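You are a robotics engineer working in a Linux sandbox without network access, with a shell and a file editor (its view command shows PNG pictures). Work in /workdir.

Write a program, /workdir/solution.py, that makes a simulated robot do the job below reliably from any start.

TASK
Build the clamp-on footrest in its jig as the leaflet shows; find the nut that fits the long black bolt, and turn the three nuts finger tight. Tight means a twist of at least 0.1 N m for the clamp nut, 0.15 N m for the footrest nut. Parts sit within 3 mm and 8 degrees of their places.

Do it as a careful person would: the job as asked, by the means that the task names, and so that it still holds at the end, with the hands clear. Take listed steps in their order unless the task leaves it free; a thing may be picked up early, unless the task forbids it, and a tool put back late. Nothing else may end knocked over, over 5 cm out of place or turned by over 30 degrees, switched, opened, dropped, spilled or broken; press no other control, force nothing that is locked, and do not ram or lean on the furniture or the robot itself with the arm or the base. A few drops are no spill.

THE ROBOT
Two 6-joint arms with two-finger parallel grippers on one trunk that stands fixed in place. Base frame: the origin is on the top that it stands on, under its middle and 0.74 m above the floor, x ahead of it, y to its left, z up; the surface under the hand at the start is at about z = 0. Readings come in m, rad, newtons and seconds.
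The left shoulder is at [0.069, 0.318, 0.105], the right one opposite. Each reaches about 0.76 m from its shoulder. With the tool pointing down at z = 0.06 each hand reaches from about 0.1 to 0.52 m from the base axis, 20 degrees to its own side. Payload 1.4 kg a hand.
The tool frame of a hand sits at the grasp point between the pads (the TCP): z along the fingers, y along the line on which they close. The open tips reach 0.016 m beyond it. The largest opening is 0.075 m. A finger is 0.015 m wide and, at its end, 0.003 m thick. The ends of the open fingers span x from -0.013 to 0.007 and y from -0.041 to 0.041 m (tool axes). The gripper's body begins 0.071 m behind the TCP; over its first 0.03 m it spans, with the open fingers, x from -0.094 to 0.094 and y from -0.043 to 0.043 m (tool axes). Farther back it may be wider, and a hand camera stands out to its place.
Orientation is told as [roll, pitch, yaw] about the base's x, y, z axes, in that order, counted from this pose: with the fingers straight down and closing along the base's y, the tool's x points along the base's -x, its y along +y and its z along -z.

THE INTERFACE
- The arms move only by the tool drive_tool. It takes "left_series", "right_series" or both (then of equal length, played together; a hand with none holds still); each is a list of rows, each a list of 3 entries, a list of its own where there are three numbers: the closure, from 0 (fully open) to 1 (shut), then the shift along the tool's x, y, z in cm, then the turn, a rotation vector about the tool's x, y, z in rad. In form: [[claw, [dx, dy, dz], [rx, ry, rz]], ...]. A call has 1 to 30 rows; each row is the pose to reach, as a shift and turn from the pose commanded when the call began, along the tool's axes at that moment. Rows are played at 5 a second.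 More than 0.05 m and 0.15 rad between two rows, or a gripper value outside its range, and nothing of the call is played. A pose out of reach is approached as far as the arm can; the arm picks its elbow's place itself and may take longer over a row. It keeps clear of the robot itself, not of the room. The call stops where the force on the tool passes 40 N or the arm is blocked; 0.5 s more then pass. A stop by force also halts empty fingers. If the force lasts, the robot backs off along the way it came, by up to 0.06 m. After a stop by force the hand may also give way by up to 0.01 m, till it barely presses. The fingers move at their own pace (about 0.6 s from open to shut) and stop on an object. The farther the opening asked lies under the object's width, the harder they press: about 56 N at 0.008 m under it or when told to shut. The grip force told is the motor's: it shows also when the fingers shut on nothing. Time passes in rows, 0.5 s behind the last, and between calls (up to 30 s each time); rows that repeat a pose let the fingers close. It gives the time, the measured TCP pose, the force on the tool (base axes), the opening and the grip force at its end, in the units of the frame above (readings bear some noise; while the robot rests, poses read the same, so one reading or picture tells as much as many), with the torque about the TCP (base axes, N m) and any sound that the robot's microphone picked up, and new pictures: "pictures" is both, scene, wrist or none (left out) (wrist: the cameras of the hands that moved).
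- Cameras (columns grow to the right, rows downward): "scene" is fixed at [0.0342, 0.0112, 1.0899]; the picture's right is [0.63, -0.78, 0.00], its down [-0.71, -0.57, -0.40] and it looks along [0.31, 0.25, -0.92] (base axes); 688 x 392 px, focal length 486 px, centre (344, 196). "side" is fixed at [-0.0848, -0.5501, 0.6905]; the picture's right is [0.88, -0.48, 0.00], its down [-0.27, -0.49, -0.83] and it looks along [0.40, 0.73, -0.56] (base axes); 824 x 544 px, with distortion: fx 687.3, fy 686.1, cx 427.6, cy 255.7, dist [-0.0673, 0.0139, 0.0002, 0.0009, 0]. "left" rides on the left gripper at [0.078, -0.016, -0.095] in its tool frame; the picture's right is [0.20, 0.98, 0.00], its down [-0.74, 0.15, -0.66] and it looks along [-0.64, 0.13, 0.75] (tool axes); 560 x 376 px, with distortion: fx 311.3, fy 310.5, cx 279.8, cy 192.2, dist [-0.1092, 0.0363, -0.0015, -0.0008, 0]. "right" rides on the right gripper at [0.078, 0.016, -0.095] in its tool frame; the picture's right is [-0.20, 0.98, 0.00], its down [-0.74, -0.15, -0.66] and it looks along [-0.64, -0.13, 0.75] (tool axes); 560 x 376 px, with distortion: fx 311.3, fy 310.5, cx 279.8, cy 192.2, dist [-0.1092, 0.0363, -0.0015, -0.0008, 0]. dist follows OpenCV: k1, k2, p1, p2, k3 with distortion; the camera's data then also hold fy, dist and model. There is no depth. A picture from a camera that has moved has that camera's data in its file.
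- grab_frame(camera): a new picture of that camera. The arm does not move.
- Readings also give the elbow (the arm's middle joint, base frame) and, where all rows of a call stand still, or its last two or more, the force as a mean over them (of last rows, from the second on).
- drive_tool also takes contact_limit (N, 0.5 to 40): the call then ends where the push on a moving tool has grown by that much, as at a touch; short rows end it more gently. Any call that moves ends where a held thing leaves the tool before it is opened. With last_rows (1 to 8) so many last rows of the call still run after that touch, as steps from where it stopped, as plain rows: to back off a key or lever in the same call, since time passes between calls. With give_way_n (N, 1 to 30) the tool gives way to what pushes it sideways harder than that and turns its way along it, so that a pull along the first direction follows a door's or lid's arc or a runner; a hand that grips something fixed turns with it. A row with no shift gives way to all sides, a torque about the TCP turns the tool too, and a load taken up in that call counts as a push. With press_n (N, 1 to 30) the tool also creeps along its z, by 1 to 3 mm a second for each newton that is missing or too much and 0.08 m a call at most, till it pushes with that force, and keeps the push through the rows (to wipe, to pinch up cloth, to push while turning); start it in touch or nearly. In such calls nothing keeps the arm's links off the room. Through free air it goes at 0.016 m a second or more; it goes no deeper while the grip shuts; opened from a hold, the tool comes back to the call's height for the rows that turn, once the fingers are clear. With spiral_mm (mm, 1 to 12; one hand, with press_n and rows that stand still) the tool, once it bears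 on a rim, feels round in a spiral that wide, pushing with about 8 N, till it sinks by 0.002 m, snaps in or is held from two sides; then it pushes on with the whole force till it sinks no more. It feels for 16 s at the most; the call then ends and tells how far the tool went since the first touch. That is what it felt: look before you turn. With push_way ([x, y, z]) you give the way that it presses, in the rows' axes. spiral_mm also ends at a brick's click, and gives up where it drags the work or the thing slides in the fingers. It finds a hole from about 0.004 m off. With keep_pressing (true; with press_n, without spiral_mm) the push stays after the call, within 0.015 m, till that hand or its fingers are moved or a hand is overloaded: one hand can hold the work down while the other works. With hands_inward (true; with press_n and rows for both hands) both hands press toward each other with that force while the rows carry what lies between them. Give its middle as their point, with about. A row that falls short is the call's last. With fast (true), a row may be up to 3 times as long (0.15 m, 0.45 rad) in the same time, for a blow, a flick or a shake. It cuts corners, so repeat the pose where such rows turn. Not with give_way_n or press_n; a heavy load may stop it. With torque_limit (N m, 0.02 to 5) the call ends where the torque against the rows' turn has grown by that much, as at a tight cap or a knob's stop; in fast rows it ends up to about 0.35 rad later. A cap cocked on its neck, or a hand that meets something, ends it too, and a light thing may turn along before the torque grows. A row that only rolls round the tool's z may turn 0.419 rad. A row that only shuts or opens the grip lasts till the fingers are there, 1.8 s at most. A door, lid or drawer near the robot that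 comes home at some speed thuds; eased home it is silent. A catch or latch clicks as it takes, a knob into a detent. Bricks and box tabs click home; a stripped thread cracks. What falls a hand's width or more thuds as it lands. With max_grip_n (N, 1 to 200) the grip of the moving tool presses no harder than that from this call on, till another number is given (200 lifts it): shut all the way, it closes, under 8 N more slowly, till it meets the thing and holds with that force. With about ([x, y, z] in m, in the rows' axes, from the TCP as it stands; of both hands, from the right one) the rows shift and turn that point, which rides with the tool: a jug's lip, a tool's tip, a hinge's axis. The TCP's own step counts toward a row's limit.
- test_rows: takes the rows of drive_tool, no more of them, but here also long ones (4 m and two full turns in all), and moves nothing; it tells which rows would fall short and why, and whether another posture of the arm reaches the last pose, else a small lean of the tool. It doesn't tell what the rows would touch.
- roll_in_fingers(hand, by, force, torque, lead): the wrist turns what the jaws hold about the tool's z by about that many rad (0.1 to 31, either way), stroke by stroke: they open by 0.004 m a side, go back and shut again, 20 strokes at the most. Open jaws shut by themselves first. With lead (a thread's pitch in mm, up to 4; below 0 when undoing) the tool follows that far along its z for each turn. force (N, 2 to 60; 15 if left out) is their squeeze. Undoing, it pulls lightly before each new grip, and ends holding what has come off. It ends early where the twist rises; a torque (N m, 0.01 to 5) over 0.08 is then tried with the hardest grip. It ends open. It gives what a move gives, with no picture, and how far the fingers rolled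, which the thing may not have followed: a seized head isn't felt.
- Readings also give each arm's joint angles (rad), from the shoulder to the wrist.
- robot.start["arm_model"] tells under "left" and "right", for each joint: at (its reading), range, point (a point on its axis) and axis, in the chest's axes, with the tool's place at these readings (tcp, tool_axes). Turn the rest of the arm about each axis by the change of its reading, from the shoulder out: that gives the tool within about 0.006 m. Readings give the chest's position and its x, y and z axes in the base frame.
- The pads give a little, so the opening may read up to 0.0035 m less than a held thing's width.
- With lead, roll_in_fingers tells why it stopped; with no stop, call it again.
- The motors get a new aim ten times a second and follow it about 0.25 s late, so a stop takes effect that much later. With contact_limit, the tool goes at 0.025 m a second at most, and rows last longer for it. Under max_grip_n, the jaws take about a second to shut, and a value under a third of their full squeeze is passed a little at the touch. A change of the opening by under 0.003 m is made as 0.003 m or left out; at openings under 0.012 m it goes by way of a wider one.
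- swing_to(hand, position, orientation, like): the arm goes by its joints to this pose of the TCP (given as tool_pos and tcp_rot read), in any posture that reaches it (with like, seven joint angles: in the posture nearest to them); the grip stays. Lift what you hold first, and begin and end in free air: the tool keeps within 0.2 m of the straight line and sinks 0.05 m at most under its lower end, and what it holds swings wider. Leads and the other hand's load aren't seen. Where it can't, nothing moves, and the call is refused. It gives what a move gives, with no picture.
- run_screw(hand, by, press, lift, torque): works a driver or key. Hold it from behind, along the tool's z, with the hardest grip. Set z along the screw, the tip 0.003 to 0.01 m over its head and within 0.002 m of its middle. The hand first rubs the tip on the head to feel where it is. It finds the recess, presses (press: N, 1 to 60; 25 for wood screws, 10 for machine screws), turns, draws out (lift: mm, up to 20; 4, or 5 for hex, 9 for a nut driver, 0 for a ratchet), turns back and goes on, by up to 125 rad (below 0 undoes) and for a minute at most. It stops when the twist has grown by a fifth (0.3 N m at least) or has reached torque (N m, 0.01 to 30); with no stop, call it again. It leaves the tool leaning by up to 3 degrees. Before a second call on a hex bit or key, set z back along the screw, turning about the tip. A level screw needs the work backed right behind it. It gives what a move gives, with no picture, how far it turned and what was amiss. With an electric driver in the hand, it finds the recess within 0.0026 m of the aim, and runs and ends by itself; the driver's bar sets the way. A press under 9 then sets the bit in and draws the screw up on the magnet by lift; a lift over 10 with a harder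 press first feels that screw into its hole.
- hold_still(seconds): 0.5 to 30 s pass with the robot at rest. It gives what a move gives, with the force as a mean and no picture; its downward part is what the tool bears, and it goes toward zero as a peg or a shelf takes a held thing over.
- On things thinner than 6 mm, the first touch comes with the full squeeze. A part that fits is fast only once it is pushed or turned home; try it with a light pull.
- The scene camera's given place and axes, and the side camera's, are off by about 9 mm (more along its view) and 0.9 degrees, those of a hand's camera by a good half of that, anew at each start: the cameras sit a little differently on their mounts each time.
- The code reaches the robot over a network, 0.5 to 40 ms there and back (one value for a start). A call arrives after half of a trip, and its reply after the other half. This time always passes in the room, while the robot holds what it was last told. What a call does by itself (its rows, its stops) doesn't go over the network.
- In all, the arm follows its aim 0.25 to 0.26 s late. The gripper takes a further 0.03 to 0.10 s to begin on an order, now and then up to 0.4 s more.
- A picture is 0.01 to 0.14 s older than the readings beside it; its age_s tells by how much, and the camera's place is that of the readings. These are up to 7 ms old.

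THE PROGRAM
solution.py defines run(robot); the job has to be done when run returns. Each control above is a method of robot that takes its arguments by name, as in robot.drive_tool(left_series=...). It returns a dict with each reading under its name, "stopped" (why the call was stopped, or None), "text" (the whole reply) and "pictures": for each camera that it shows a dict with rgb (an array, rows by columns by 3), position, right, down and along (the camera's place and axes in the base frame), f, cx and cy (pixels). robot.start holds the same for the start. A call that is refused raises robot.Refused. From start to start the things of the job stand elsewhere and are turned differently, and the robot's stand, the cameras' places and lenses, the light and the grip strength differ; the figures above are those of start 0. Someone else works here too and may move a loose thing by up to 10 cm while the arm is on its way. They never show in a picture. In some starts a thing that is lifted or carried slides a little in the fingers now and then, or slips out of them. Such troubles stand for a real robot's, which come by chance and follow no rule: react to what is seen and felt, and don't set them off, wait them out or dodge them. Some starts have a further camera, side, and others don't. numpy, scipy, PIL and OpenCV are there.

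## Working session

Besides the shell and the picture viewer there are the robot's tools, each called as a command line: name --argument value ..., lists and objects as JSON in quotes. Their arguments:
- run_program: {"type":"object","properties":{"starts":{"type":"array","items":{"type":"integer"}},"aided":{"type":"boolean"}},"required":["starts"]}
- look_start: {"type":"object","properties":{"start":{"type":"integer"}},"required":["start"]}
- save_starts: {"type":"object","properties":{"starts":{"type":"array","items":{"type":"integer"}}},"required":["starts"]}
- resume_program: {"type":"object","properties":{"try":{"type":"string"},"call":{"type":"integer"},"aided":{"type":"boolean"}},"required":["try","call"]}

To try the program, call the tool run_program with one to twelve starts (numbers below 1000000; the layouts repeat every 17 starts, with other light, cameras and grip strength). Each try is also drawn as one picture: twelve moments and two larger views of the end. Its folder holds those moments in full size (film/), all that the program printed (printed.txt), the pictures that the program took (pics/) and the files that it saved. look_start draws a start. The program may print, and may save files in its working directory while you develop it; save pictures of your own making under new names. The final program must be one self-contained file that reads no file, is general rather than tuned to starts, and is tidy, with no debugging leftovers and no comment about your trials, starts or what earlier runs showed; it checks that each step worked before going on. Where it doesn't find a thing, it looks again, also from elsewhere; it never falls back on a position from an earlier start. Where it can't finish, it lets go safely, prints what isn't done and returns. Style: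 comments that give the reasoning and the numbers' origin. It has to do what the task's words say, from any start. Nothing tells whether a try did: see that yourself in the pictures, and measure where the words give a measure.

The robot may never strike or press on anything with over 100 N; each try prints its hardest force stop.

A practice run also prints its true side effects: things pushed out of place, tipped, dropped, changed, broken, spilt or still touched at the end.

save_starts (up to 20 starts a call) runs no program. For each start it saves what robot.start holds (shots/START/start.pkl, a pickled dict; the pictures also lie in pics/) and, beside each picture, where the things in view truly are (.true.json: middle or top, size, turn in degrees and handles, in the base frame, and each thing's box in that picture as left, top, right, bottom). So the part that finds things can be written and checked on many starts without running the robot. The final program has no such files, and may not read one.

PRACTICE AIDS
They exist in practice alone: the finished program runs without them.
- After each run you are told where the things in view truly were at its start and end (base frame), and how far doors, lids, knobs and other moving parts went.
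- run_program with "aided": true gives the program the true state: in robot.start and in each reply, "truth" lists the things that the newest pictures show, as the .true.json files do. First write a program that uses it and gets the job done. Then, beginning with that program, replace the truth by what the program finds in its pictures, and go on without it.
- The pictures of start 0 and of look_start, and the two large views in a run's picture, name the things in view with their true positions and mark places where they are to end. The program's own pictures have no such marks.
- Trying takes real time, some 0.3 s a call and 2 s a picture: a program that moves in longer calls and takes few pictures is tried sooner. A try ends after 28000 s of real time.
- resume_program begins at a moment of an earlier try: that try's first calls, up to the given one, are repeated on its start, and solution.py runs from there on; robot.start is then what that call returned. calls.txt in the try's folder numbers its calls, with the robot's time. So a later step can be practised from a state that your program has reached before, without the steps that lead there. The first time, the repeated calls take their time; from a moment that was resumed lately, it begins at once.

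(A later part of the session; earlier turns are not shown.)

```bash
cd /workdir; cat src/a_geom.py src/b_shapes.py src/c_arm.py
```

```text
"""Builds the clamp-on footrest in its jig.

The arm's readings are several degrees off, and the parts fit within half a millimetre. So the
program first calibrates the arm and its camera on the jig, and from then on measures everything
by fitting models of the parts to the edges in the hand camera's pictures: the part on the table
before each grasp, and the held part together with its seat before each insertion.

Poses are 4 x 4 matrices in the base frame, in metres. Shapes are given in millimetres.
"""
import copy
import functools
import itertools

import cv2
import numpy as np
from scipy import ndimage
from scipy.spatial import ConvexHull
from scipy.spatial.transform import Rotation

MM = 1e-3
PI = np.pi
norm = np.linalg.norm
inv = np.linalg.inv


class Trouble(Exception):
    """A step did not work out; it may be tried again."""


class Stopped(Trouble):
    """The robot ended a move early."""


# ---------------------------------------------------------------------------------- geometry

def pose(shift=(0, 0, 0), turn=(0, 0, 0)):
    """The pose with this origin and rotation vector; either may be a stack."""
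    shift, turn = np.broadcast_arrays(np.asarray(shift, float), np.asarray(turn, float))
    T = np.zeros(shift.shape[:-1] + (4, 4))
    T[..., :3, :3] = Rotation.from_rotvec(turn.reshape(-1, 3).copy()).as_matrix().reshape(T.shape[:-2] + (3, 3))
    T[..., :3, 3] = shift
    T[..., 3, 3] = 1
    return T


def about(axis, angle):
    return pose(turn=np.multiply.outer(angle, np.eye(3)["xyz".index(axis)]))


def up(height):
    return pose(np.multiply.outer(height, [0, 0, 1.0]))


def turn_of(T):
    return Rotation.from_matrix(T[..., :3, :3]).as_rotvec()


def yaw_of(T):
    return np.arctan2(T[..., 1, 0], T[..., 0, 0])


def tilt_of(T):
    return np.arccos(np.clip(T[..., 2, 2], -1, 1))


def apply(T, points):
    return points @ np.swapaxes(T[..., :3, :3], -1, -2) + T[..., None, :3, 3]


def moved(T, x):
    """T shifted by x[:3] and turned about its own origin by x[3:], both along its own axes."""
    return T @ pose(x[..., :3], x[..., 3:6])


def unit(vectors):
    return vectors / (norm(vectors, axis=-1, keepdims=True) + 1e-12)


def wrap(angle, period=2 * PI):
    return (angle + period / 2) % period - period / 2


def grid(*axes):
    return np.stack(np.meshgrid(*axes, indexing="ij"), -1).reshape(-1, len(axes)).astype(float)


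# The tool pointing straight down, closing along the base's y: the interface's zero orientation.
DOWN = about("y", PI)


# ---------------------------------------------------------------------------------- shapes

def ring(radius, z, x=0, y=0, n=24):
    angle = np.arange(n) * 2 * PI / n
    return np.c_[x + radius * np.cos(angle), y + radius * np.sin(angle), np.full(n, float(z))]


def cylinder(radius, z0, z1, x=0, y=0, n=24):
    return np.vstack([ring(radius, z0, x, y, n), ring(radius, z1, x, y, n)])


def box(x0, x1, y0, y1, z0, z1):
    return grid((x0, x1), (y0, y1), (z0, z1))


class Shape:
    """Convex solids with points along their edges.

    Of smooth solids only the outline shows. Holes are loops on faces that look up, grooves are
    loops round the z axis, and lines show from the +x side.
    """

    def __init__(self, solids, holes=(), smooth=(), grooves=(), lines=(), step=1.2):
        self.solids = [points * MM for points in list(solids) + list(smooth)]
        self.corners = np.vstack(self.solids)
        self.planes, edges = [], []
        for k, points in enumerate(self.solids):
            hull = ConvexHull(points)
            self.planes.append(np.unique(hull.equations.round(6), axis=0))
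            faces = hull.equations[:, :3]
            for f, (corners, neighbours) in enumerate(zip(hull.simplices, hull.neighbors)):
                for j, g in enumerate(neighbours):
                    cos = faces[f] @ faces[g]
                    if g > f and cos < 0.9999 and (k < len(solids) or cos > 0.8):
                        edges.append([*points[np.delete(corners, j)], faces[f], faces[g]])
        for loop in holes:
            edges += [[a * MM, b * MM, (0, 0, 1), (0, 0, 1)] for a, b in zip(loop, np.roll(loop, 1, 0))]
        for loop in grooves:
            outward = loop * (1, 1, 0) / norm(loop[:, :2], axis=1)[:, None]
            edges += [[a * MM, b * MM, n, n] for a, b, n in zip(loop, np.roll(loop, 1, 0), outward)]
        for line in lines:
            edges += [[a * MM, b * MM, (1, 0, 0), (1, 0, 0)] for a, b in zip(line, line[1:])]
        a, b, left, right = np.transpose(edges, (1, 0, 2))
        length = norm(b - a, axis=1)
        count = np.maximum(1, np.round(length / (step * MM))).astype(int)
        e = np.repeat(np.arange(len(a)), count)
        along = np.concatenate([(np.arange(n) + 0.5) / n for n in count])
        self.points = a[e] + (b - a)[e] * along[:, None]
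        self.tangents = ((b - a) / length[:, None])[e]
        self.faces = np.stack([left[e], right[e]])
        cos = (left * right).sum(1)[e]
        self.sharp = (cos < 0.8) | (cos > 0.99999)
        self.balls = [self.ball(points) for points in self.solids]
        self.centre, self.radius = self.ball(self.corners)

    @staticmethod
    def ball(points):
        centre = (points.max(0) + points.min(0)) / 2
        return centre, norm(points - centre, axis=1).max()

    def hides(self, eye, points, grow):
        """Which points lie behind the solids, grown by so much, as seen from the eye."""
        length = norm(points - eye, axis=1)
        rays = (points - eye) / length[:, None]
        hidden = np.zeros(len(points), bool)
        for planes, (centre, radius) in zip(self.planes, self.balls):
            off = centre - eye
            k = np.flatnonzero((off @ off - (rays @ off) ** 2 < (radius + abs(grow)) ** 2) & ~hidden)
            slope = rays[k] @ planes[:, :3].T + 1e-12
            cut = (grow - planes[:, :3] @ eye - planes[:, 3]) / slope
            enter, leave = np.where(slope < 0, cut, 0).max(1), np.where(slope > 0, cut, 9).min(1)
            hidden[k] = (enter < leave) & (enter < length[k])
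        return hidden

    def seen(self, eye):
        """The edge points that show from the eye: sharp edges that face it, and the outline."""
        rays = eye - self.points
        a, b = (self.faces * rays).sum(2) / norm(rays, axis=1)
        k = np.flatnonzero(np.where(self.sharp, np.maximum(a, b) > 0.05, a * b < 0))
        return k[~self.hides(eye, self.points[k], -0.15 * MM)]

    def distance(self, points, within):
        """How far the points are from the solids (at least; negative inside), up to 'within'."""
        out = np.full(len(points), float(within))
        near = np.flatnonzero(((points - self.centre) ** 2).sum(1) < (self.radius + within) ** 2)
        for planes, (centre, radius) in zip(self.planes, self.balls):
            k = near[((points[near] - centre) ** 2).sum(1) < (radius + within) ** 2]
            out[k] = np.minimum(out[k], (points[k] @ planes[:, :3].T + planes[:, 3]).max(1))
        return out


# The sizes below were measured on the parts with the calibrated hand camera. Each part has its
# origin in the middle of its underside and its length along x; the tube's is in its middle.
LEG = 19                # half the distance between the U-bolt's legs
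U_Y, POST_Y = 27.5, -44.5       # where the U-bolt and the long bolt stand in the jig
BRACKET_HOLES = ((4.5, -45.5), (4.5, -7.5), (7.4, 45.5))


def jig_shape():
    solids = [box(-63.7, 63.7, -72.15, 72.15, 0, 11.8), cylinder(17.9, 11.8, 46.5, y=POST_Y, n=32),
              cylinder(18, 46.5, 54, y=POST_Y, n=6)]
    for s in (-1, 1):
        solids += [box(s * 58.4, s * 60.9, U_Y - 20, U_Y + 20, 11.8, 34),                 # a cradle's end
                   box(-8.9, 8.9, U_Y + s * 25.4, U_Y + s * 29, 11.8, 36)]                # a fork's back
        for t in (-1, 1):
            solids += [box(s * 46.1, s * 58.4, U_Y + t * 14.5, U_Y + t * 20, 11.8, 33.2),  # their sides
                       box(s * 4.3, s * 8.9, U_Y + t * 15.5, U_Y + t * 25.4, 11.8, 33.1),
                       cylinder(4.3, 11.8, 15.1, s * 56, t * 64.5, 6)]                     # a screw
    return Shape(solids, [ring(12.86, 54, y=POST_Y, n=6)], step=2.5)


def u_bolt_shape():
    rings = [apply(about("y", a), ring(4, 0, x=LEG, n=16)) + (0, 0, 23) for a in np.linspace(0, PI, 11)]
    return Shape([cylinder(4, 60, 61, s * LEG, n=16) for s in (-1, 1)],
                 smooth=[cylinder(4, 23, 60, s * LEG, n=16) for s in (-1, 1)]
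                 + [np.vstack(pair) for pair in zip(rings, rings[1:])])


def rubber_shape(width=34, grooves=()):
    """It squashes to the width between the fingers."""
    squash = (1, width / 34, 1)
    return Shape([np.vstack([cylinder(16.9, 1.5, 70.5, n=32), cylinder(14.2, 0, 72, n=32)]) * squash],
                 [ring(6.8, 72) * squash], grooves=[ring(16.9, z, n=32) * squash for z in grooves])


def nut_shape(flange, corner, hole, height):
    return Shape([cylinder(flange, 0, 1.8), cylinder(corner, 1.8, height, n=6)], [ring(hole, height)], step=0.8)


def finger_shape():
    """The finger on the tool's +y side, with its inner face at y = 0: (z, back edge, thickness)."""
    cuts = [(14.5, -6, 2.7), (3, -14.8, 4.7), (-17, -33, 9.5), (-37, -51, 17.5), (-55, -80, 25), (-68, -94, 25)]
    layers = [box(back, 6.3, 0, thick, z, z)[::2] for z, back, thick in cuts]
    return Shape([np.vstack(pair) for pair in zip(layers, layers[1:])])


def open_fingers_outline():
    """The open fingers' outline as their camera sees it: each one's outer front and inner back edge."""
    front = [(6.2, 22.4, -48.2), (6.3, 15.9, -32.7), (6.4, 8.5, -15.5), (6, 7, -9.4), (6.4, 4.5, 3.2), (6, 3, 13.1)]
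    back = [(5, 0, 14.5), (-6.1, -0.1, 13.5), (-8.8, -0.2, 10.1), (-18.2, -0.1, 0), (-28.9, 0.7, -11.9),
            (-40.8, 1.5, -25), (-51.3, 2.2, -36.7)]
    lines = [np.add(line, (0, 37.5, 0)) * (1, s, 1) for line in (front, back) for s in (-1, 1)]
    return Shape([box(-94, -84, -10, 10, -90, -71)], lines=lines, step=2)


JIG = jig_shape()
FINGER = finger_shape()
OPEN_FINGERS = open_fingers_outline()
TIP = 14.5 * MM         # how far the fingertips reach beyond the TCP
SHAPES = {
    "bolt": Shape([cylinder(11, 0, 7.5, n=6), cylinder(6, 7.5, 105)]),
    "U-bolt": u_bolt_shape(),
    "tube": Shape([cylinder(r, -half, half, n=32)[:, [2, 0, 1]] for r, half in ((14, 52), (13.9, 55))]),
    "saddle": Shape([box(-29.1, 29.1, -11.1, 11.1, 0, 14)], [ring(4.35, 14, s * LEG) for s in (-1, 1)]),
    "bracket": Shape([np.vstack([cylinder(15, 0, 6, s * 45.5) for s in (-1, 1)])],
                     [ring(r, 6, x) for r, x in BRACKET_HOLES]),
    "rubber": rubber_shape(),
    "washer": Shape([cylinder(16, 0, 3, n=32)], [ring(7.5, 3)]),
    "clamp nut": nut_shape(8.9, 7.45, 4.3, 11),
    "footrest nut": nut_shape(13, 11, 7, 14),           # M12, as the long bolt is
    "oversize nut": nut_shape(15, 12.8, 8.4, 15),
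    "undersize nut": nut_shape(11.5, 9.5, 6.2, 13),
    "rest": Shape([box(-39, 39, -21.2, 21.2, 0, 2.8)] + [box(s * 39, s * 44.5, -21.2, 21.2, 0, 10) for s in (-1, 1)]),
    "puck": Shape([cylinder(10, 0, 10)]),               # the wooden blocks under the bracket and the washer
    # A3 card that leans back at 63 degrees; its origin is in the middle of its front edge.
    "leaflet": Shape([np.array([(x, y, z) for x, z in ((0, 0), (135, 265), (193, 0)) for y in (-210, 210)], float)], step=6),
}


class Thing:
    """A shape at a pose."""

    def __init__(self, kind, T, shape=None):
        self.kind, self.T, self.shape = kind, T, shape or SHAPES[kind]
        self.score = 0          # how well it fits the pictures
        self.rests = None       # of a loose thing: the ways in which it may be lying
        self.rest = np.eye(4)   # and the one in which it does
        self.sure = False       # whether it has been seen from near

    @property
    def centre(self):
        return apply(self.T, self.shape.centre[None])[0]

    @property
    def place(self):
        """The level pose on the table under its middle."""
        return pose(self.centre * (1, 1, 0)) @ about("z", yaw_of(self.T @ inv(self.rest)))


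# ---------------------------------------------------------------------------------- kinematics

JOINTS = [0, 1, 3, 4, 5, 6]     # the readings list seven angles, of which the third is a dummy


class Arm:
    """The arm as its readings describe it: a waist, three parallel joints, wrist tilt and roll."""

    def __init__(self, start, side):
        model = start["arm_model"][side]
        self.limits = np.array(model["range"])[JOINTS]
        points = np.array(model["point"])[JOINTS] + start["chest position"]
        axes = np.array(model["axis"])[JOINTS]
        tool = pose(np.add(model["tcp"], start["chest position"]))
        tool[:3, :3] = np.transpose(model["tool_axes"])
        # Turned back to all angles zero, the arm stands square to the base's axes.
        self.set_joints(points, axes / norm(axes, axis=1)[:, None])
        back = self.links(-np.array(model["at"])[JOINTS])
        self.points = np.array([apply(T, p[None])[0] for T, p in zip(back, points)])
        self.points[:, 1] = self.points[0, 1]
        self.points[4:] = self.points[3, 0], self.points[0, 1], self.points[4, 2]
        self.axes = np.round([T[:3, :3] @ a for T, a in zip(back, axes)])
        self.set_joints(self.points, self.axes)
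        self.tool = back[5] @ tool
        self.tool[:3, :3] = np.round(self.tool[:3, :3])
        self.base = self.points[0, :2]

    def set_joints(self, points, axes):
        self.twists = np.zeros((6, 4, 4))
        self.twists[:, :3, :3] = np.cross(np.eye(3), axes[:, None])
        self.twists[:, :3, 3] = np.cross(points, axes)

    def links(self, q):
        """How each link has moved from where it is at all angles zero."""
        q = np.asarray(q)[..., None, None]
        T = np.eye(4) + np.sin(q) * self.twists + (1 - np.cos(q)) * (self.twists @ self.twists)
        for i in range(1, 6):
            T[..., i, :, :] = T[..., i - 1, :, :] @ T[..., i, :, :]
        return T

    def forward(self, q):
        return self.links(q)[..., 5, :, :] @ self.tool

    def inverse(self, T):
        """Joint angles with the elbow up, in closed form; NaN beyond the arm's length."""
        motion = T @ inv(self.tool)
        wrist = apply(motion, self.points[4:5])[..., 0, :]
        out = wrist[..., :2] - self.base
        waist = np.arctan2(out[..., 1], out[..., 0])
        M = about("z", -waist) @ motion
        sign = self.axes[4, 0]
        pitch = np.arctan2(sign * M[..., 0, 1], sign * M[..., 2, 1]) % (2 * PI)
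        tilt = np.arccos(np.clip(M[..., 1, 1], -1, 1))
        roll = np.arctan2(sign * M[..., 1, 0], -sign * M[..., 1, 2])
        # In the arm's plane a vector is z + ix, so that a turn about y is a factor exp(i angle).
        shoulder, elbow, fore, hand = self.points[1:5, 2] + 1j * (self.points[1:5, 0] - self.base[0])
        reach = wrist[..., 2] + 1j * norm(out, axis=-1) - (hand - fore) * np.exp(1j * pitch) - shoulder
        upper, lower = elbow - shoulder, fore - elbow
        cos = (abs(reach) ** 2 - abs(upper) ** 2 - abs(lower) ** 2) / (2 * abs(upper) * abs(lower))
        q3 = np.arccos(np.where(abs(cos) < 1, cos, np.nan)) - np.angle(lower / upper)
        q2 = np.angle(reach) - np.angle(upper + lower * np.exp(1j * q3))
        return np.stack([waist * self.axes[0, 2], q2, q3, pitch - q2 - q3, tilt, roll], -1)

    def room(self, q):
        """The least angle to a joint's limit."""
        return np.nan_to_num(np.minimum(q - self.limits[:, 0], self.limits[:, 1] - q), nan=-1).min(-1)

    def within(self, q, margin):
        return np.clip(q, self.limits[:, 0] + margin, self.limits[:, 1] - margin)

    def jacobian(self, q):
        """Shift and turn of the tool (base axes) for each joint."""
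        L = self.links(q)
        axes = np.einsum("iab,ib->ia", L[:, :3, :3], self.axes)
        points = np.einsum("iab,ib->ia", L[:, :3, :3], self.points) + L[:, :3, 3]
        return np.vstack([np.cross(axes, (L[5] @ self.tool)[:3, 3] - points).T, axes.T])
```

```bash
cd /workdir; cat src/d_view.py src/h_find.py
```

```text
# ---------------------------------------------------------------------------------- pictures

class View:
    """A picture with its camera; T is the camera's pose (x right, y down, z along the view)."""

    def __init__(self, picture):
        self.rgb = np.asarray(picture["rgb"])
        self.focal = np.array([picture["f"], picture.get("fy", picture["f"])])
        self.middle = np.array([picture["cx"], picture["cy"]])
        self.lens = np.array(picture.get("dist", np.zeros(5)), float)
        self.T = pose(picture["position"], Rotation.from_matrix(
            np.transpose([picture["right"], picture["down"], picture["along"]])).as_rotvec())
        self.blind = np.zeros(self.rgb.shape[:2], bool)
        self.screens = []       # shapes that ride with the camera, and their poses in its frame
        self.load = None        # the shape of what its hand holds
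        # The square root evens out edges in light and shade; two colour channels go with it.
        root = np.sqrt(self.rgb.astype(np.float32) + 8) * 16
        grey = root.mean(2)
        self.image = np.dstack([grey, (root[..., 0] - root[..., 2]) / 2, root[..., 1] - grey])

    def grain(self):
        """The direction of the edge at each pixel, as a complex number with twice its angle, up to 1 long."""
        smooth = cv2.GaussianBlur(self.image, (0, 0), 0.7)
        slope = (cv2.Sobel(smooth, cv2.CV_32F, 1, 0) + 1j * cv2.Sobel(smooth, cv2.CV_32F, 0, 1)) / 8
        return ((slope ** 2).sum(2) / ((abs(slope) ** 2).sum(2) + 3 ** 2)).astype(np.complex64)

    def grains(self):
        """The grain spread over 0, 2, 4 and 8 pixels, and made up so that a lone edge is nearly as strong."""
        parts = np.dstack([self.grain.real, self.grain.imag])
        spread = [cv2.GaussianBlur(parts, (0, 0), s) @ np.complex64([1, 1j]) * (1 + s * s / 3) ** 0.5 for s in (2, 4, 8)]
        return np.array([self.grain] + [grain / np.maximum(abs(grain), 1) for grain in spread])

    def pixels(self, points):
        """Where points, given in the camera's frame, appear."""
        xy = points[..., :2] / np.maximum(points[..., 2:], 1e-3)
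        x, y = np.moveaxis(np.clip(xy, -1.6, 1.6), -1, 0)
        k1, k2, p1, p2 = self.lens[:4].tolist()
        r2 = x * x + y * y
        gain = 1 + k1 * r2 + k2 * r2 * r2
        gain += 2 * (p1 * y + p2 * x)
        (fx, fy), (cx, cy) = self.focal.tolist(), self.middle.tolist()
        return np.stack([(x * gain + p2 * r2) * fx + cx, (y * gain + p1 * r2) * fy + cy], -1)

    def project(self, points):
        return self.pixels(apply(inv(self.T), points))

    def on_level(self, pixels, z):
        """Where the rays of these pixels meet the height z."""
        K = np.array([[self.focal[0], 0, self.middle[0]], [0, self.focal[1], self.middle[1]], [0, 0, 1]])
        xy = cv2.undistortPoints(np.array(pixels, float).reshape(-1, 1, 2), K, self.lens).reshape(-1, 2)
        rays = np.c_[xy, np.ones(len(xy))] @ self.T[:3, :3].T
        return self.T[:3, 3] + rays * ((z - self.T[2, 3]) / np.minimum(rays[:, 2:], -1e-3))

    def read(self, image, pixels, *layers):
        u, v = np.moveaxis((pixels + 0.5).astype(int), -1, 0)
        return image[(*layers, v.clip(0, len(self.rgb) - 1), u.clip(0, self.rgb.shape[1] - 1))]

    def shows(self, pixels):
        (u, v), (rows, columns) = np.moveaxis(pixels, -1, 0), self.blind.shape
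        return (u > 3) & (v > 3) & (u < columns - 4) & (v < rows - 4) & ~self.read(self.blind, pixels)

    def silhouette(self, shape, T):
        """The pixels that a shape covers, with T its pose in the camera's frame."""
        mask = np.zeros(self.blind.shape, np.uint8)
        for solid in shape.solids:
            points = apply(T, solid)
            if points[:, 2].max() > 0.01:
                hull = cv2.convexHull(np.round(self.pixels(points) * 8).astype(np.int32))
                cv2.fillConvexPoly(mask, hull, 1, cv2.LINE_8, 3)
        return mask > 0

    def edges(self, shape, T, screens=()):
        """The edge points of a shape that show: on the shape, in the picture, and their normals.

        T and the poses of the screens, which are other things that may hide it, are in the camera's frame.
        """
        k = shape.seen(inv(T)[:3, 3])
        points = apply(T, shape.points[k])
        pixels = self.pixels(points)
        # Very near, the arm's error of a millimetre is too many pixels; a held part is free of that error.
        keep = self.shows(pixels) & (points[:, 2] > (0.03 if shape is self.load else 0.07))
        for other, S in [*screens, *self.screens]:
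            back = inv(S)
            keep &= ~other.hides(back[:3, 3], apply(back, points), 0.3 * MM)
        k, points, pixels = k[keep], points[keep], pixels[keep]
        along = self.pixels(points + 1e-4 * shape.tangents[k] @ T[:3, :3].T) - pixels
        return shape.points[k], pixels, along[:, ::-1] * (-1, 1) / (norm(along, axis=1, keepdims=True) + 1e-12)

    def slopes(self, pixels, normals, offsets):
        """The picture's slope along the normals at these offsets, which are half a pixel apart."""
        steps = np.arange(offsets[0] - 1, offsets[-1] + 1.01, 0.5)
        profile = 0
        for aside in (-1.2, 0, 1.2):
            at = (pixels + aside * normals[:, ::-1] * (-1, 1))[:, None] + steps[:, None] * normals[:, None]
            profile = profile + cv2.remap(self.image, at.astype(np.float32), None, cv2.INTER_CUBIC,
                                          borderMode=cv2.BORDER_REPLICATE)
        return norm(profile[:, 4:] - profile[:, :-4], axis=2) / 6

    def match(self, pixels, normals, reach):
        """How far along each normal the likeliest edge lies, and how much to trust it."""
        offsets = np.arange(-reach, reach + 0.01, 0.5)
        slope = self.slopes(pixels, normals, offsets)
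        before, at, after = slope[:, :-2], slope[:, 1:-1], slope[:, 2:]
        merit = ((at >= before) & (at > after)) * at / (at + 4) * np.exp(-0.8 * (offsets[1:-1] / reach) ** 2)
        best = np.arange(len(pixels)), merit.argmax(1)
        a, b, c = before[best], at[best], after[best]
        offset = offsets[1:-1][best[1]] + 0.25 * np.clip((a - c) / np.minimum(a - 2 * b + c, -1e-6), -1, 1)
        return offset, (merit.max(1) > 0) * b * b / (b * b + 9)


def fit(sights, place, x, doubt, reaches, mean=None, noise=1.0):
    """Find the numbers x that lay the shapes' edges on the edges in the pictures.

    sights lists (view, shape, screens), and place(x) gives each shape's pose in its camera's frame.
    doubt is the spread of x about the mean beforehand, and noise that of an edge in pixels. Edges
    are sought within each of the reaches in turn. Returns x and the share of edges that were found.
    """
    x = np.array(x, float)
    mean = x.copy() if mean is None else mean
    weight = np.diag(np.power(doubt, -2.0))
    found = 0
    for reach in reaches:
        poses = place(x)
        change = np.array([place(x + 1e-6 * e) - poses for e in np.eye(len(x))]) / 1e-6
        rows = []
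        for i, (view, shape, screens) in enumerate(sights):
            points, pixels, normals = view.edges(shape, poses[i], screens)
            if len(points):
                at = apply(poses[i], points)
                pull = np.stack([((view.pixels(at + 1e-6 * e) - pixels) * normals).sum(1) for e in np.eye(3)], 1)
                J = np.einsum("ma,kma->mk", pull / 1e-6, apply(change[:, i], points))
                rows.append((J, *view.match(pixels, normals, reach)))
        if not rows:
            return x, 0
        J, offset, trust = map(np.concatenate, zip(*rows))
        step = np.zeros(len(x))
        for _ in range(4):      # reweighting leaves out the edges that belong to something else
            w = trust / (1 + (4 * (offset - J @ step) / reach) ** 2) / noise ** 2
            step = np.linalg.solve(J.T @ (J * w[:, None]) + weight, J.T @ (w * offset) + weight @ (mean - x))
        x += step
        found = (trust * (abs(offset - J @ step) < 0.7)).sum() / max(len(trust), 30)
    return x, found


def locate(thing, views, doubt, reaches, others=(), pivot=None):
    """A thing's pose, refined within the doubt: shift and turn along the pivot's axes, or the base's at its middle."""
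    pivot = pose(thing.centre) if pivot is None else pivot
    cameras, rest = inv([view.T for view in views]), inv(pivot) @ thing.T
    sights = [(view, thing.shape, [(other.shape, C @ other.T) for other in others if other is not thing])
              for view, C in zip(views, cameras)]
    x, _ = fit(sights, lambda x: cameras @ moved(pivot, x) @ rest, np.zeros(6), np.maximum(doubt, 1e-6), reaches, noise=2)
    return moved(pivot, x) @ rest


def measure(views, things, doubts, anchors=(), reaches=(4, 3, 2, 2), held=None, pivots=None):
    """Refine the things' poses together with the cameras', which the anchors pin down.

    Each thing has a doubt: shift and turn along the axes of its pivot, by default its own frame.
    One of them may be held, and so rides with the first camera. Returns their poses and the cameras'.
    """
    poses = np.array([thing.T for thing in [*things, *anchors]])
    pivots = np.array([thing.T for thing in things] if pivots is None else pivots).reshape(-1, 4, 4)
    # A calibrated camera errs by about 1.5 mm and 0.006 rad, counted at what it looks at.
    spots = np.array([view.T for view in views]) @ up(0.16)
    doubt = np.r_[np.tile([1.5 * MM] * 3 + [0.006] * 3, len(views)), np.ravel(doubts)]
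    rides = np.array([thing is held for thing in [*things, *anchors]])[:, None, None]

    def unpack(x):
        x = x.reshape(-1, 6)
        cameras = moved(spots, x[:len(views)]) @ up(-0.16)
        now = np.concatenate([moved(pivots, x[len(views):]) @ inv(pivots) @ poses[:len(things)], poses[len(things):]])
        return np.where(rides, cameras[0] @ inv(views[0].T) @ now, now), cameras

    def place(x):
        now, cameras = unpack(x)
        return (inv(cameras)[:, None] @ now).reshape(-1, 4, 4)

    shapes = [thing.shape for thing in [*things, *anchors]]
    sights = [(view, shape, [(other, T) for k, (other, T) in enumerate(zip(shapes, inv(view.T) @ poses)) if k != i])
              for view in views for i, shape in enumerate(shapes)]
    x, _ = fit(sights, place, np.zeros(len(doubt)), np.maximum(doubt, 1e-6), reaches, noise=2)
    now, cameras = unpack(x)
    return now[:len(things)], cameras


def scan(thing, views, shifts, turns=(np.eye(4),), others=(), slack=0):
    """Try the thing at these shifts (base axes) and turns (its own axes); edges may be off by the slack.

    Returns the best pose and its score: 1 if the pictures have an edge along all of its edges, 0 by chance.
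    """
    best = thing.T, -1
    for turn in turns:
        T, total, count = thing.T @ turn, 0, 0
        for view in views:
            camera = inv(view.T)
            points, _, normals = view.edges(thing.shape, camera @ T,
                                            [(other.shape, camera @ other.T) for other in others if other is not thing])
            every = slice(None, None, len(points) // 120 + 1)
            points = apply(camera @ T, points[every])
            at = view.pixels(np.float32(points) + np.float32(shifts @ camera[:3, :3].T)[:, None])
            grain = (view.read(view.grains, at, np.digitize(view.focal[0] * slack / points[:, 2], (1.4, 2.8, 5.6)))
                     if slack else view.read(view.grain, at))
            agree = (grain * (normals[every] @ (1, -1j)) ** 2).real
            total, count = total + (agree * view.shows(at)).sum(1), count + len(points)
        if count and total.max() / max(count, 40) > best[1]:
            best = pose(shifts[total.argmax()]) @ T, total.max() / max(count, 40)
    return best


def square(half, step, heights=(0,)):
    steps = np.arange(-round(half / step), round(half / step) + 1) * step
    return grid(steps, steps, heights)


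# ---------------------------------------------------------------------------------- finding parts

DARK, GREY, RED, BRASS, PAPER, BARE = range(6)
SILVER_NUTS = ("footrest nut", "oversize nut", "undersize nut")
# For each kind: its colour, and the turn about its z after which it looks the same (0: any).
LOOKS = {"bolt": (DARK, PI / 3), "U-bolt": (GREY, PI), "tube": (RED, PI), "saddle": (GREY, PI),
         "bracket": (DARK, 2 * PI), "rubber": (DARK, 0), "washer": (GREY, 0), "clamp nut": (BRASS, PI / 3),
         "puck": (BRASS, 0), "leaflet": (PAPER, 2 * PI), **{kind: (GREY, PI / 3) for kind in SILVER_NUTS}}
BLOCKS = {"bracket": "rest", "washer": "puck"}


def resting(kind, turn=np.eye(4), lift=0):
    """The pose of a part, so turned, with its middle over the origin and its lowest point at this height."""
    x, y, _ = turn[:3, :3] @ SHAPES[kind].centre
    return pose((-x, -y, lift - apply(turn, SHAPES[kind].corners)[:, 2].min())) @ turn


def laid_out(kind):
    """The ways in which a part may be laid out: level, and some of them on a block or half off it."""
    turns = {"bracket": [about("x", s * a) for s in (-1, 1) for a in (0.35, 0.48, 0.6)] + [*about("y", (-0.1, 0.1))],
             "washer": [about("z", yaw) @ about("x", a) for yaw in np.arange(0, 2 * PI, PI / 4) for a in (0.35, 0.55)]}
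    level = [resting(kind, lift=0.003 * (kind == "U-bolt"))]        # that one stands in a holder
    return level + [resting(kind, lift=0.01)] * (kind in BLOCKS) + [resting(kind, turn) for turn in turns.get(kind, [])]


def fallen(kind):
    """The ways in which a part may lie after a fall, with its axis along x: on its side, and upside down."""
    slope, spin = {"bolt": (0.035, PI / 6), "U-bolt": (0, PI / 2), "rubber": (0, 0)}.get(kind, (None, 0))
    if "nut" in kind:       # on its flange's rim and the top of a flat
        side = resting(kind, about("y", PI / 2 + 0.27) @ about("z", PI / 6))
        return [*(about("z", np.arange(0, 2 * PI, PI / 6)) @ side), resting(kind, about("y", PI))]
    return [] if slope is None else [*(about("z", (0, PI)) @ resting(kind, about("y", PI / 2 + slope) @ about("z", spin)))]


def ramp(value, none, full):
    return np.clip((value - none) / (full - none), 0, 1)


def tones(rgb):
    """Logarithms of brightness, of red over blue and of red over green: light only adds to them."""
    log = np.log(cv2.GaussianBlur(rgb, (0, 0), 0.8).astype(np.float32) + 4)
    return np.dstack([log.mean(2), log[..., 0] - log[..., 2], log[..., 0] - log[..., 1]])


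def table_tone(views, jig):
    """The tones of the mat round the jig, in this camera and this light."""
    around = apply(jig, np.vstack([ring(r, 0, n=40) for r in (105, 125)]) * MM)
    pixels = [view.project(around) for view in views]
    return np.median(np.vstack([view.read(tones(view.rgb), at[view.shows(at)]) for view, at in zip(views, pixels)]), 0)


def colours(view):
    """How much each pixel looks like each colour, from 0 to 1.

    Against the table, red over blue is -0.4 on grey, black and white things, -0.95 on the jig and
    +0.15 on brass; brightness is -0.4 to -1.4 on black, -0.3 to 0.4 on steel and 0.6 on paper;
    red over green is +1 on the tube. Brass differs so little that it is told by its contrasts.
    """
    light, warm, red = np.moveaxis(tones(view.rgb) - view.hand.table.astype(np.float32), 2, 0)
    table = (abs(warm) < 0.12) & ~view.blind
    light = light - (np.median(light[table]) if table.mean() > 0.05 else 0)
    neutral = ramp(warm, -0.1, -0.25) * ramp(warm, -0.8, -0.6)
    black = np.maximum(ramp(light, -0.15, -0.45) * ramp(warm, -0.03, -0.18), ramp(light, -0.6, -0.9))
    busy = np.sqrt(cv2.GaussianBlur((light - cv2.GaussianBlur(light, (0, 0), 3)) ** 2, (0, 0), 1.5))
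    return np.dstack([black * ramp(warm, -0.8, -0.6), neutral * ramp(light, -0.8, -0.45), ramp(red, 0.3, 0.55),
                      ramp(busy, 0.03, 0.1) * ramp(warm, -0.15, 0) * ramp(red, 0.15, 0.06),
                      neutral * ramp(light, 0, 0.3),
                      ramp(abs(warm), 0.2, 0.12) * ramp(busy, 0.035, 0.02)]).astype(np.float32)


class Chart:
    """The colours of the space over the table, at a few heights, averaged over some views.

    A point inside a thing has the thing's colour from every side, and a point beside it has not.
    """
    STEP = 2.5 * MM
    LEVELS = np.array([2, 6, 12, 24, 45, 65, 95]) * MM

    def __init__(self, bench, views, centre, half):
        self.views = views
        n = 4 * int(half / self.STEP / 2)
        self.corner = centre[:2] - (n - 1) / 2 * self.STEP
        coarse = (np.arange(n // 4) * 4 + 1.5) * self.STEP
        points = grid(self.LEVELS, self.corner[0] + coarse, self.corner[1] + coarse)[:, [1, 2, 0]]
        total = np.zeros((len(self.LEVELS), n, n, 7), np.float32)
        for view in views:
            robot = bench.robot_in(view)
            image = np.dstack([colours(view) * ~robot[..., None], np.where(robot, 0.15, 1)])
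            image = (image * ~view.blind[..., None]).astype(np.float32)
            local = apply(inv(view.T), points).reshape(len(self.LEVELS), n // 4, n // 4, 3)
            for level, at in zip(total, local):
                pixels = cv2.resize(view.pixels(at).astype(np.float32), (n, n))
                weight = cv2.resize(((at[..., 2] > 0.03) / (0.04 + (at ** 2).sum(2))).astype(np.float32), (n, n))
                for part in (slice(0, 4), slice(4, 7)):
                    level[..., part] += cv2.remap(np.ascontiguousarray(image[..., part]), pixels, None,
                                                  cv2.INTER_LINEAR) * weight[..., None]
        self.shares = total[..., :6] / (total[..., 6:] + 0.5)

    def place(self, cell):
        return np.r_[self.corner + np.multiply(cell, self.STEP), 0]

    def at(self, points, colour, level=0):
        cells = np.round((points[..., :2] - self.corner) / self.STEP).astype(int)
        inside = ((cells >= 0) & (cells < self.shares.shape[1])).all(-1)
        cells = cells.clip(0, self.shares.shape[1] - 1)
        return inside * self.shares[level, cells[..., 0], cells[..., 1], colour]

    def bare(self):
        """Points of the table, 2 cm apart, with nothing within 3 cm."""
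        clear = ndimage.minimum_filter(ndimage.uniform_filter(self.shares[0, ..., BARE], 5), 21, mode="constant") > 0.5
        return self.corner + np.argwhere(clear[::8, ::8]) * 8 * self.STEP

    def peaks(self, kind, rest, yaws, count, known=()):
        """Poses (the rest pose, turned and shifted) at which the kind's colour fills its shape and no more.

        They lie where bare table is near, and outside of the known things.
        """
        shape, colour = SHAPES[kind], LOOKS[kind][0]
        margin = 0.02 if kind == "leaflet" else 0.007
        reach = int((norm(apply(rest, shape.corners)[:, :2], axis=1).max() + margin) / self.STEP) + 1
        steps = np.arange(-reach, reach + 1) * self.STEP
        points = grid(self.LEVELS, steps, steps)[:, [1, 2, 0]]
        distance = shape.distance(apply(inv(rest), points), 2 * margin).reshape(-1, len(steps), len(steps))
        inside = distance < 0.5 * MM
        beside = (distance > 0.35 * margin) & (distance < margin)
        if kind == "leaflet":       # only its front counts; behind it is the wall
            front = (points[:, 0] < 0.05).reshape(distance.shape) & (self.LEVELS < 0.03)[:, None, None]
            inside, beside = inside & front, beside & front
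        beside &= inside.any((1, 2), keepdims=True)
        kernels = (inside / inside.sum() - beside / beside.sum()).astype(np.float32)
        scores = []
        for yaw in yaws:
            turn = cv2.getRotationMatrix2D((reach, reach), np.degrees(yaw), 1)
            scores.append(sum(cv2.filter2D(np.ascontiguousarray(level[..., colour]), -1,
                                           cv2.warpAffine(kernel, turn, kernel.shape), borderType=cv2.BORDER_CONSTANT)
                              for level, kernel in zip(self.shares, kernels) if kernel.any()))
        score, turn = np.max(scores, 0), np.argmax(scores, 0)
        score *= ndimage.uniform_filter(self.shares[0, ..., BARE], 33) > 0.12
        cells = np.argwhere((score == ndimage.maximum_filter(score, 61 if kind == "leaflet" else 9)) & (score > 0.1))
        found = []
        for cell in sorted(map(tuple, cells), key=lambda cell: -score[cell]):
            thing = Thing(kind, pose(self.place(cell)) @ about("z", yaws[turn[cell]]) @ rest)
            thing.rest, thing.score = rest, score[cell]
            foot = thing.centre[None] * (1, 1, 0) + (0, 0, 0.003)
            if all(other.shape.distance(apply(inv(other.T), foot), 0.01) > 0.002 for other in known):
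                found.append(thing)
            if len(found) == count:
                break
        return found

    def best_views(self, thing, count):
        """The nearest views that show most of the thing."""
        def merit(view):
            local = apply(inv(view.T) @ thing.T, thing.shape.points[::5])
            share = (view.shows(view.pixels(local)) & (local[:, 2] > 0.03)).mean()
            return (share > 0.6) * share ** 2 / norm(local.mean(0))
        return sorted(filter(merit, self.views), key=merit)[::-1][:count]


def freedom(thing):
    """The doubt in a loose thing's pose. Only one that leans on a block may have any height and tilt."""
    aslant = 0.05 < tilt_of(thing.rest) < 1
    return np.array([2 * MM, 2 * MM, 2 * MM * aslant, 0.1 * aslant, 0.1 * aslant, 0.1])


def agreement(thing, views, others):
    """A thing's score. The views disagree by as much as the nuts differ in size, so each gets its own shift."""
    return np.mean([scan(thing, [view], square(3 * MM, 0.5 * MM), others=others)[1] for view in views] or 0)


def refine(kind, place, rests, views, others=()):
    """The thing of this kind that fits best near a place, lying in one of these ways."""
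    trials, span = [], 6 * MM + 0.09 * SHAPES[kind].radius
    for rest in rests:
        period = LOOKS[kind][1] if abs(rest[2, 2]) > 0.99 else 0 if SHAPES[kind].radius < 0.02 else PI
        yaws = np.arange(0, PI / 3, PI / 12) if 0 < period < 2 else np.arange(-0.1, 0.11, 0.05) if period else [0]
        thing = Thing(kind, place @ rest)
        turns = inv(rest) @ about("z", np.r_[yaws, np.add(yaws, PI)] if kind == "bracket" else yaws) @ rest
        thing.T, thing.score = scan(thing, views, square(span, 1 * MM), turns, others)
        thing.rests, thing.rest = rests, rest
        trials.append(thing)
    trials = sorted(trials, key=lambda thing: -thing.score)[:3]
    for thing in trials:
        if thing.score > 0.12:
            thing.T = locate(thing, views, freedom(thing), (3, 3, 2, 2), others)
        thing.score = agreement(thing, views, others)
    return max(trials, key=lambda thing: thing.score - 0.03 * (tilt_of(thing.rest) > 0.05))


def candidates(chart, kind, known, may_have_fallen=False):
    """The things of this kind that the chart and its pictures suggest."""
    groups = [laid_out(kind)]
    if may_have_fallen and "nut" in kind:       # these make the same blot however they lie
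        groups[0] += fallen(kind)
    elif may_have_fallen and fallen(kind):
        groups.append(fallen(kind))
    found = []
    for rests in groups:
        yaws = [0] if LOOKS[kind][1] < 2 and tilt_of(rests[0]) < 1 else np.arange(0, PI, PI / 16)
        for blot in chart.peaks(kind, rests[0], yaws, 10, known):
            views = chart.best_views(blot, 4)
            found.append(refine(kind, blot.place, rests, views))
            found[-1].score = (found[-1].score + 0.5 * blot.score) * min(len(views) / 3, 1)
    return found


def find(chart, kinds, known):
    """The likeliest thing of each of these kinds, as far as there is one. Each place goes to what fits it best."""
    found, wanted = [], list(kinds)
    for thing in sorted((thing for kind in sorted(set(kinds)) for thing in candidates(chart, kind, known)),
                        key=lambda thing: -thing.score):
        if thing.kind in wanted and not any(overlap(thing, other) for other in found):
            wanted.remove(thing.kind)
            found.append(thing)
    return found


def overlap(a, b):
    return any(p.shape.distance(apply(inv(p.T) @ q.T, q.shape.points[::7]), 0.01).min() < -1 * MM
               for p, q in ((a, b), (b, a))) or norm((a.centre - b.centre)[:2]) < 0.008
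```

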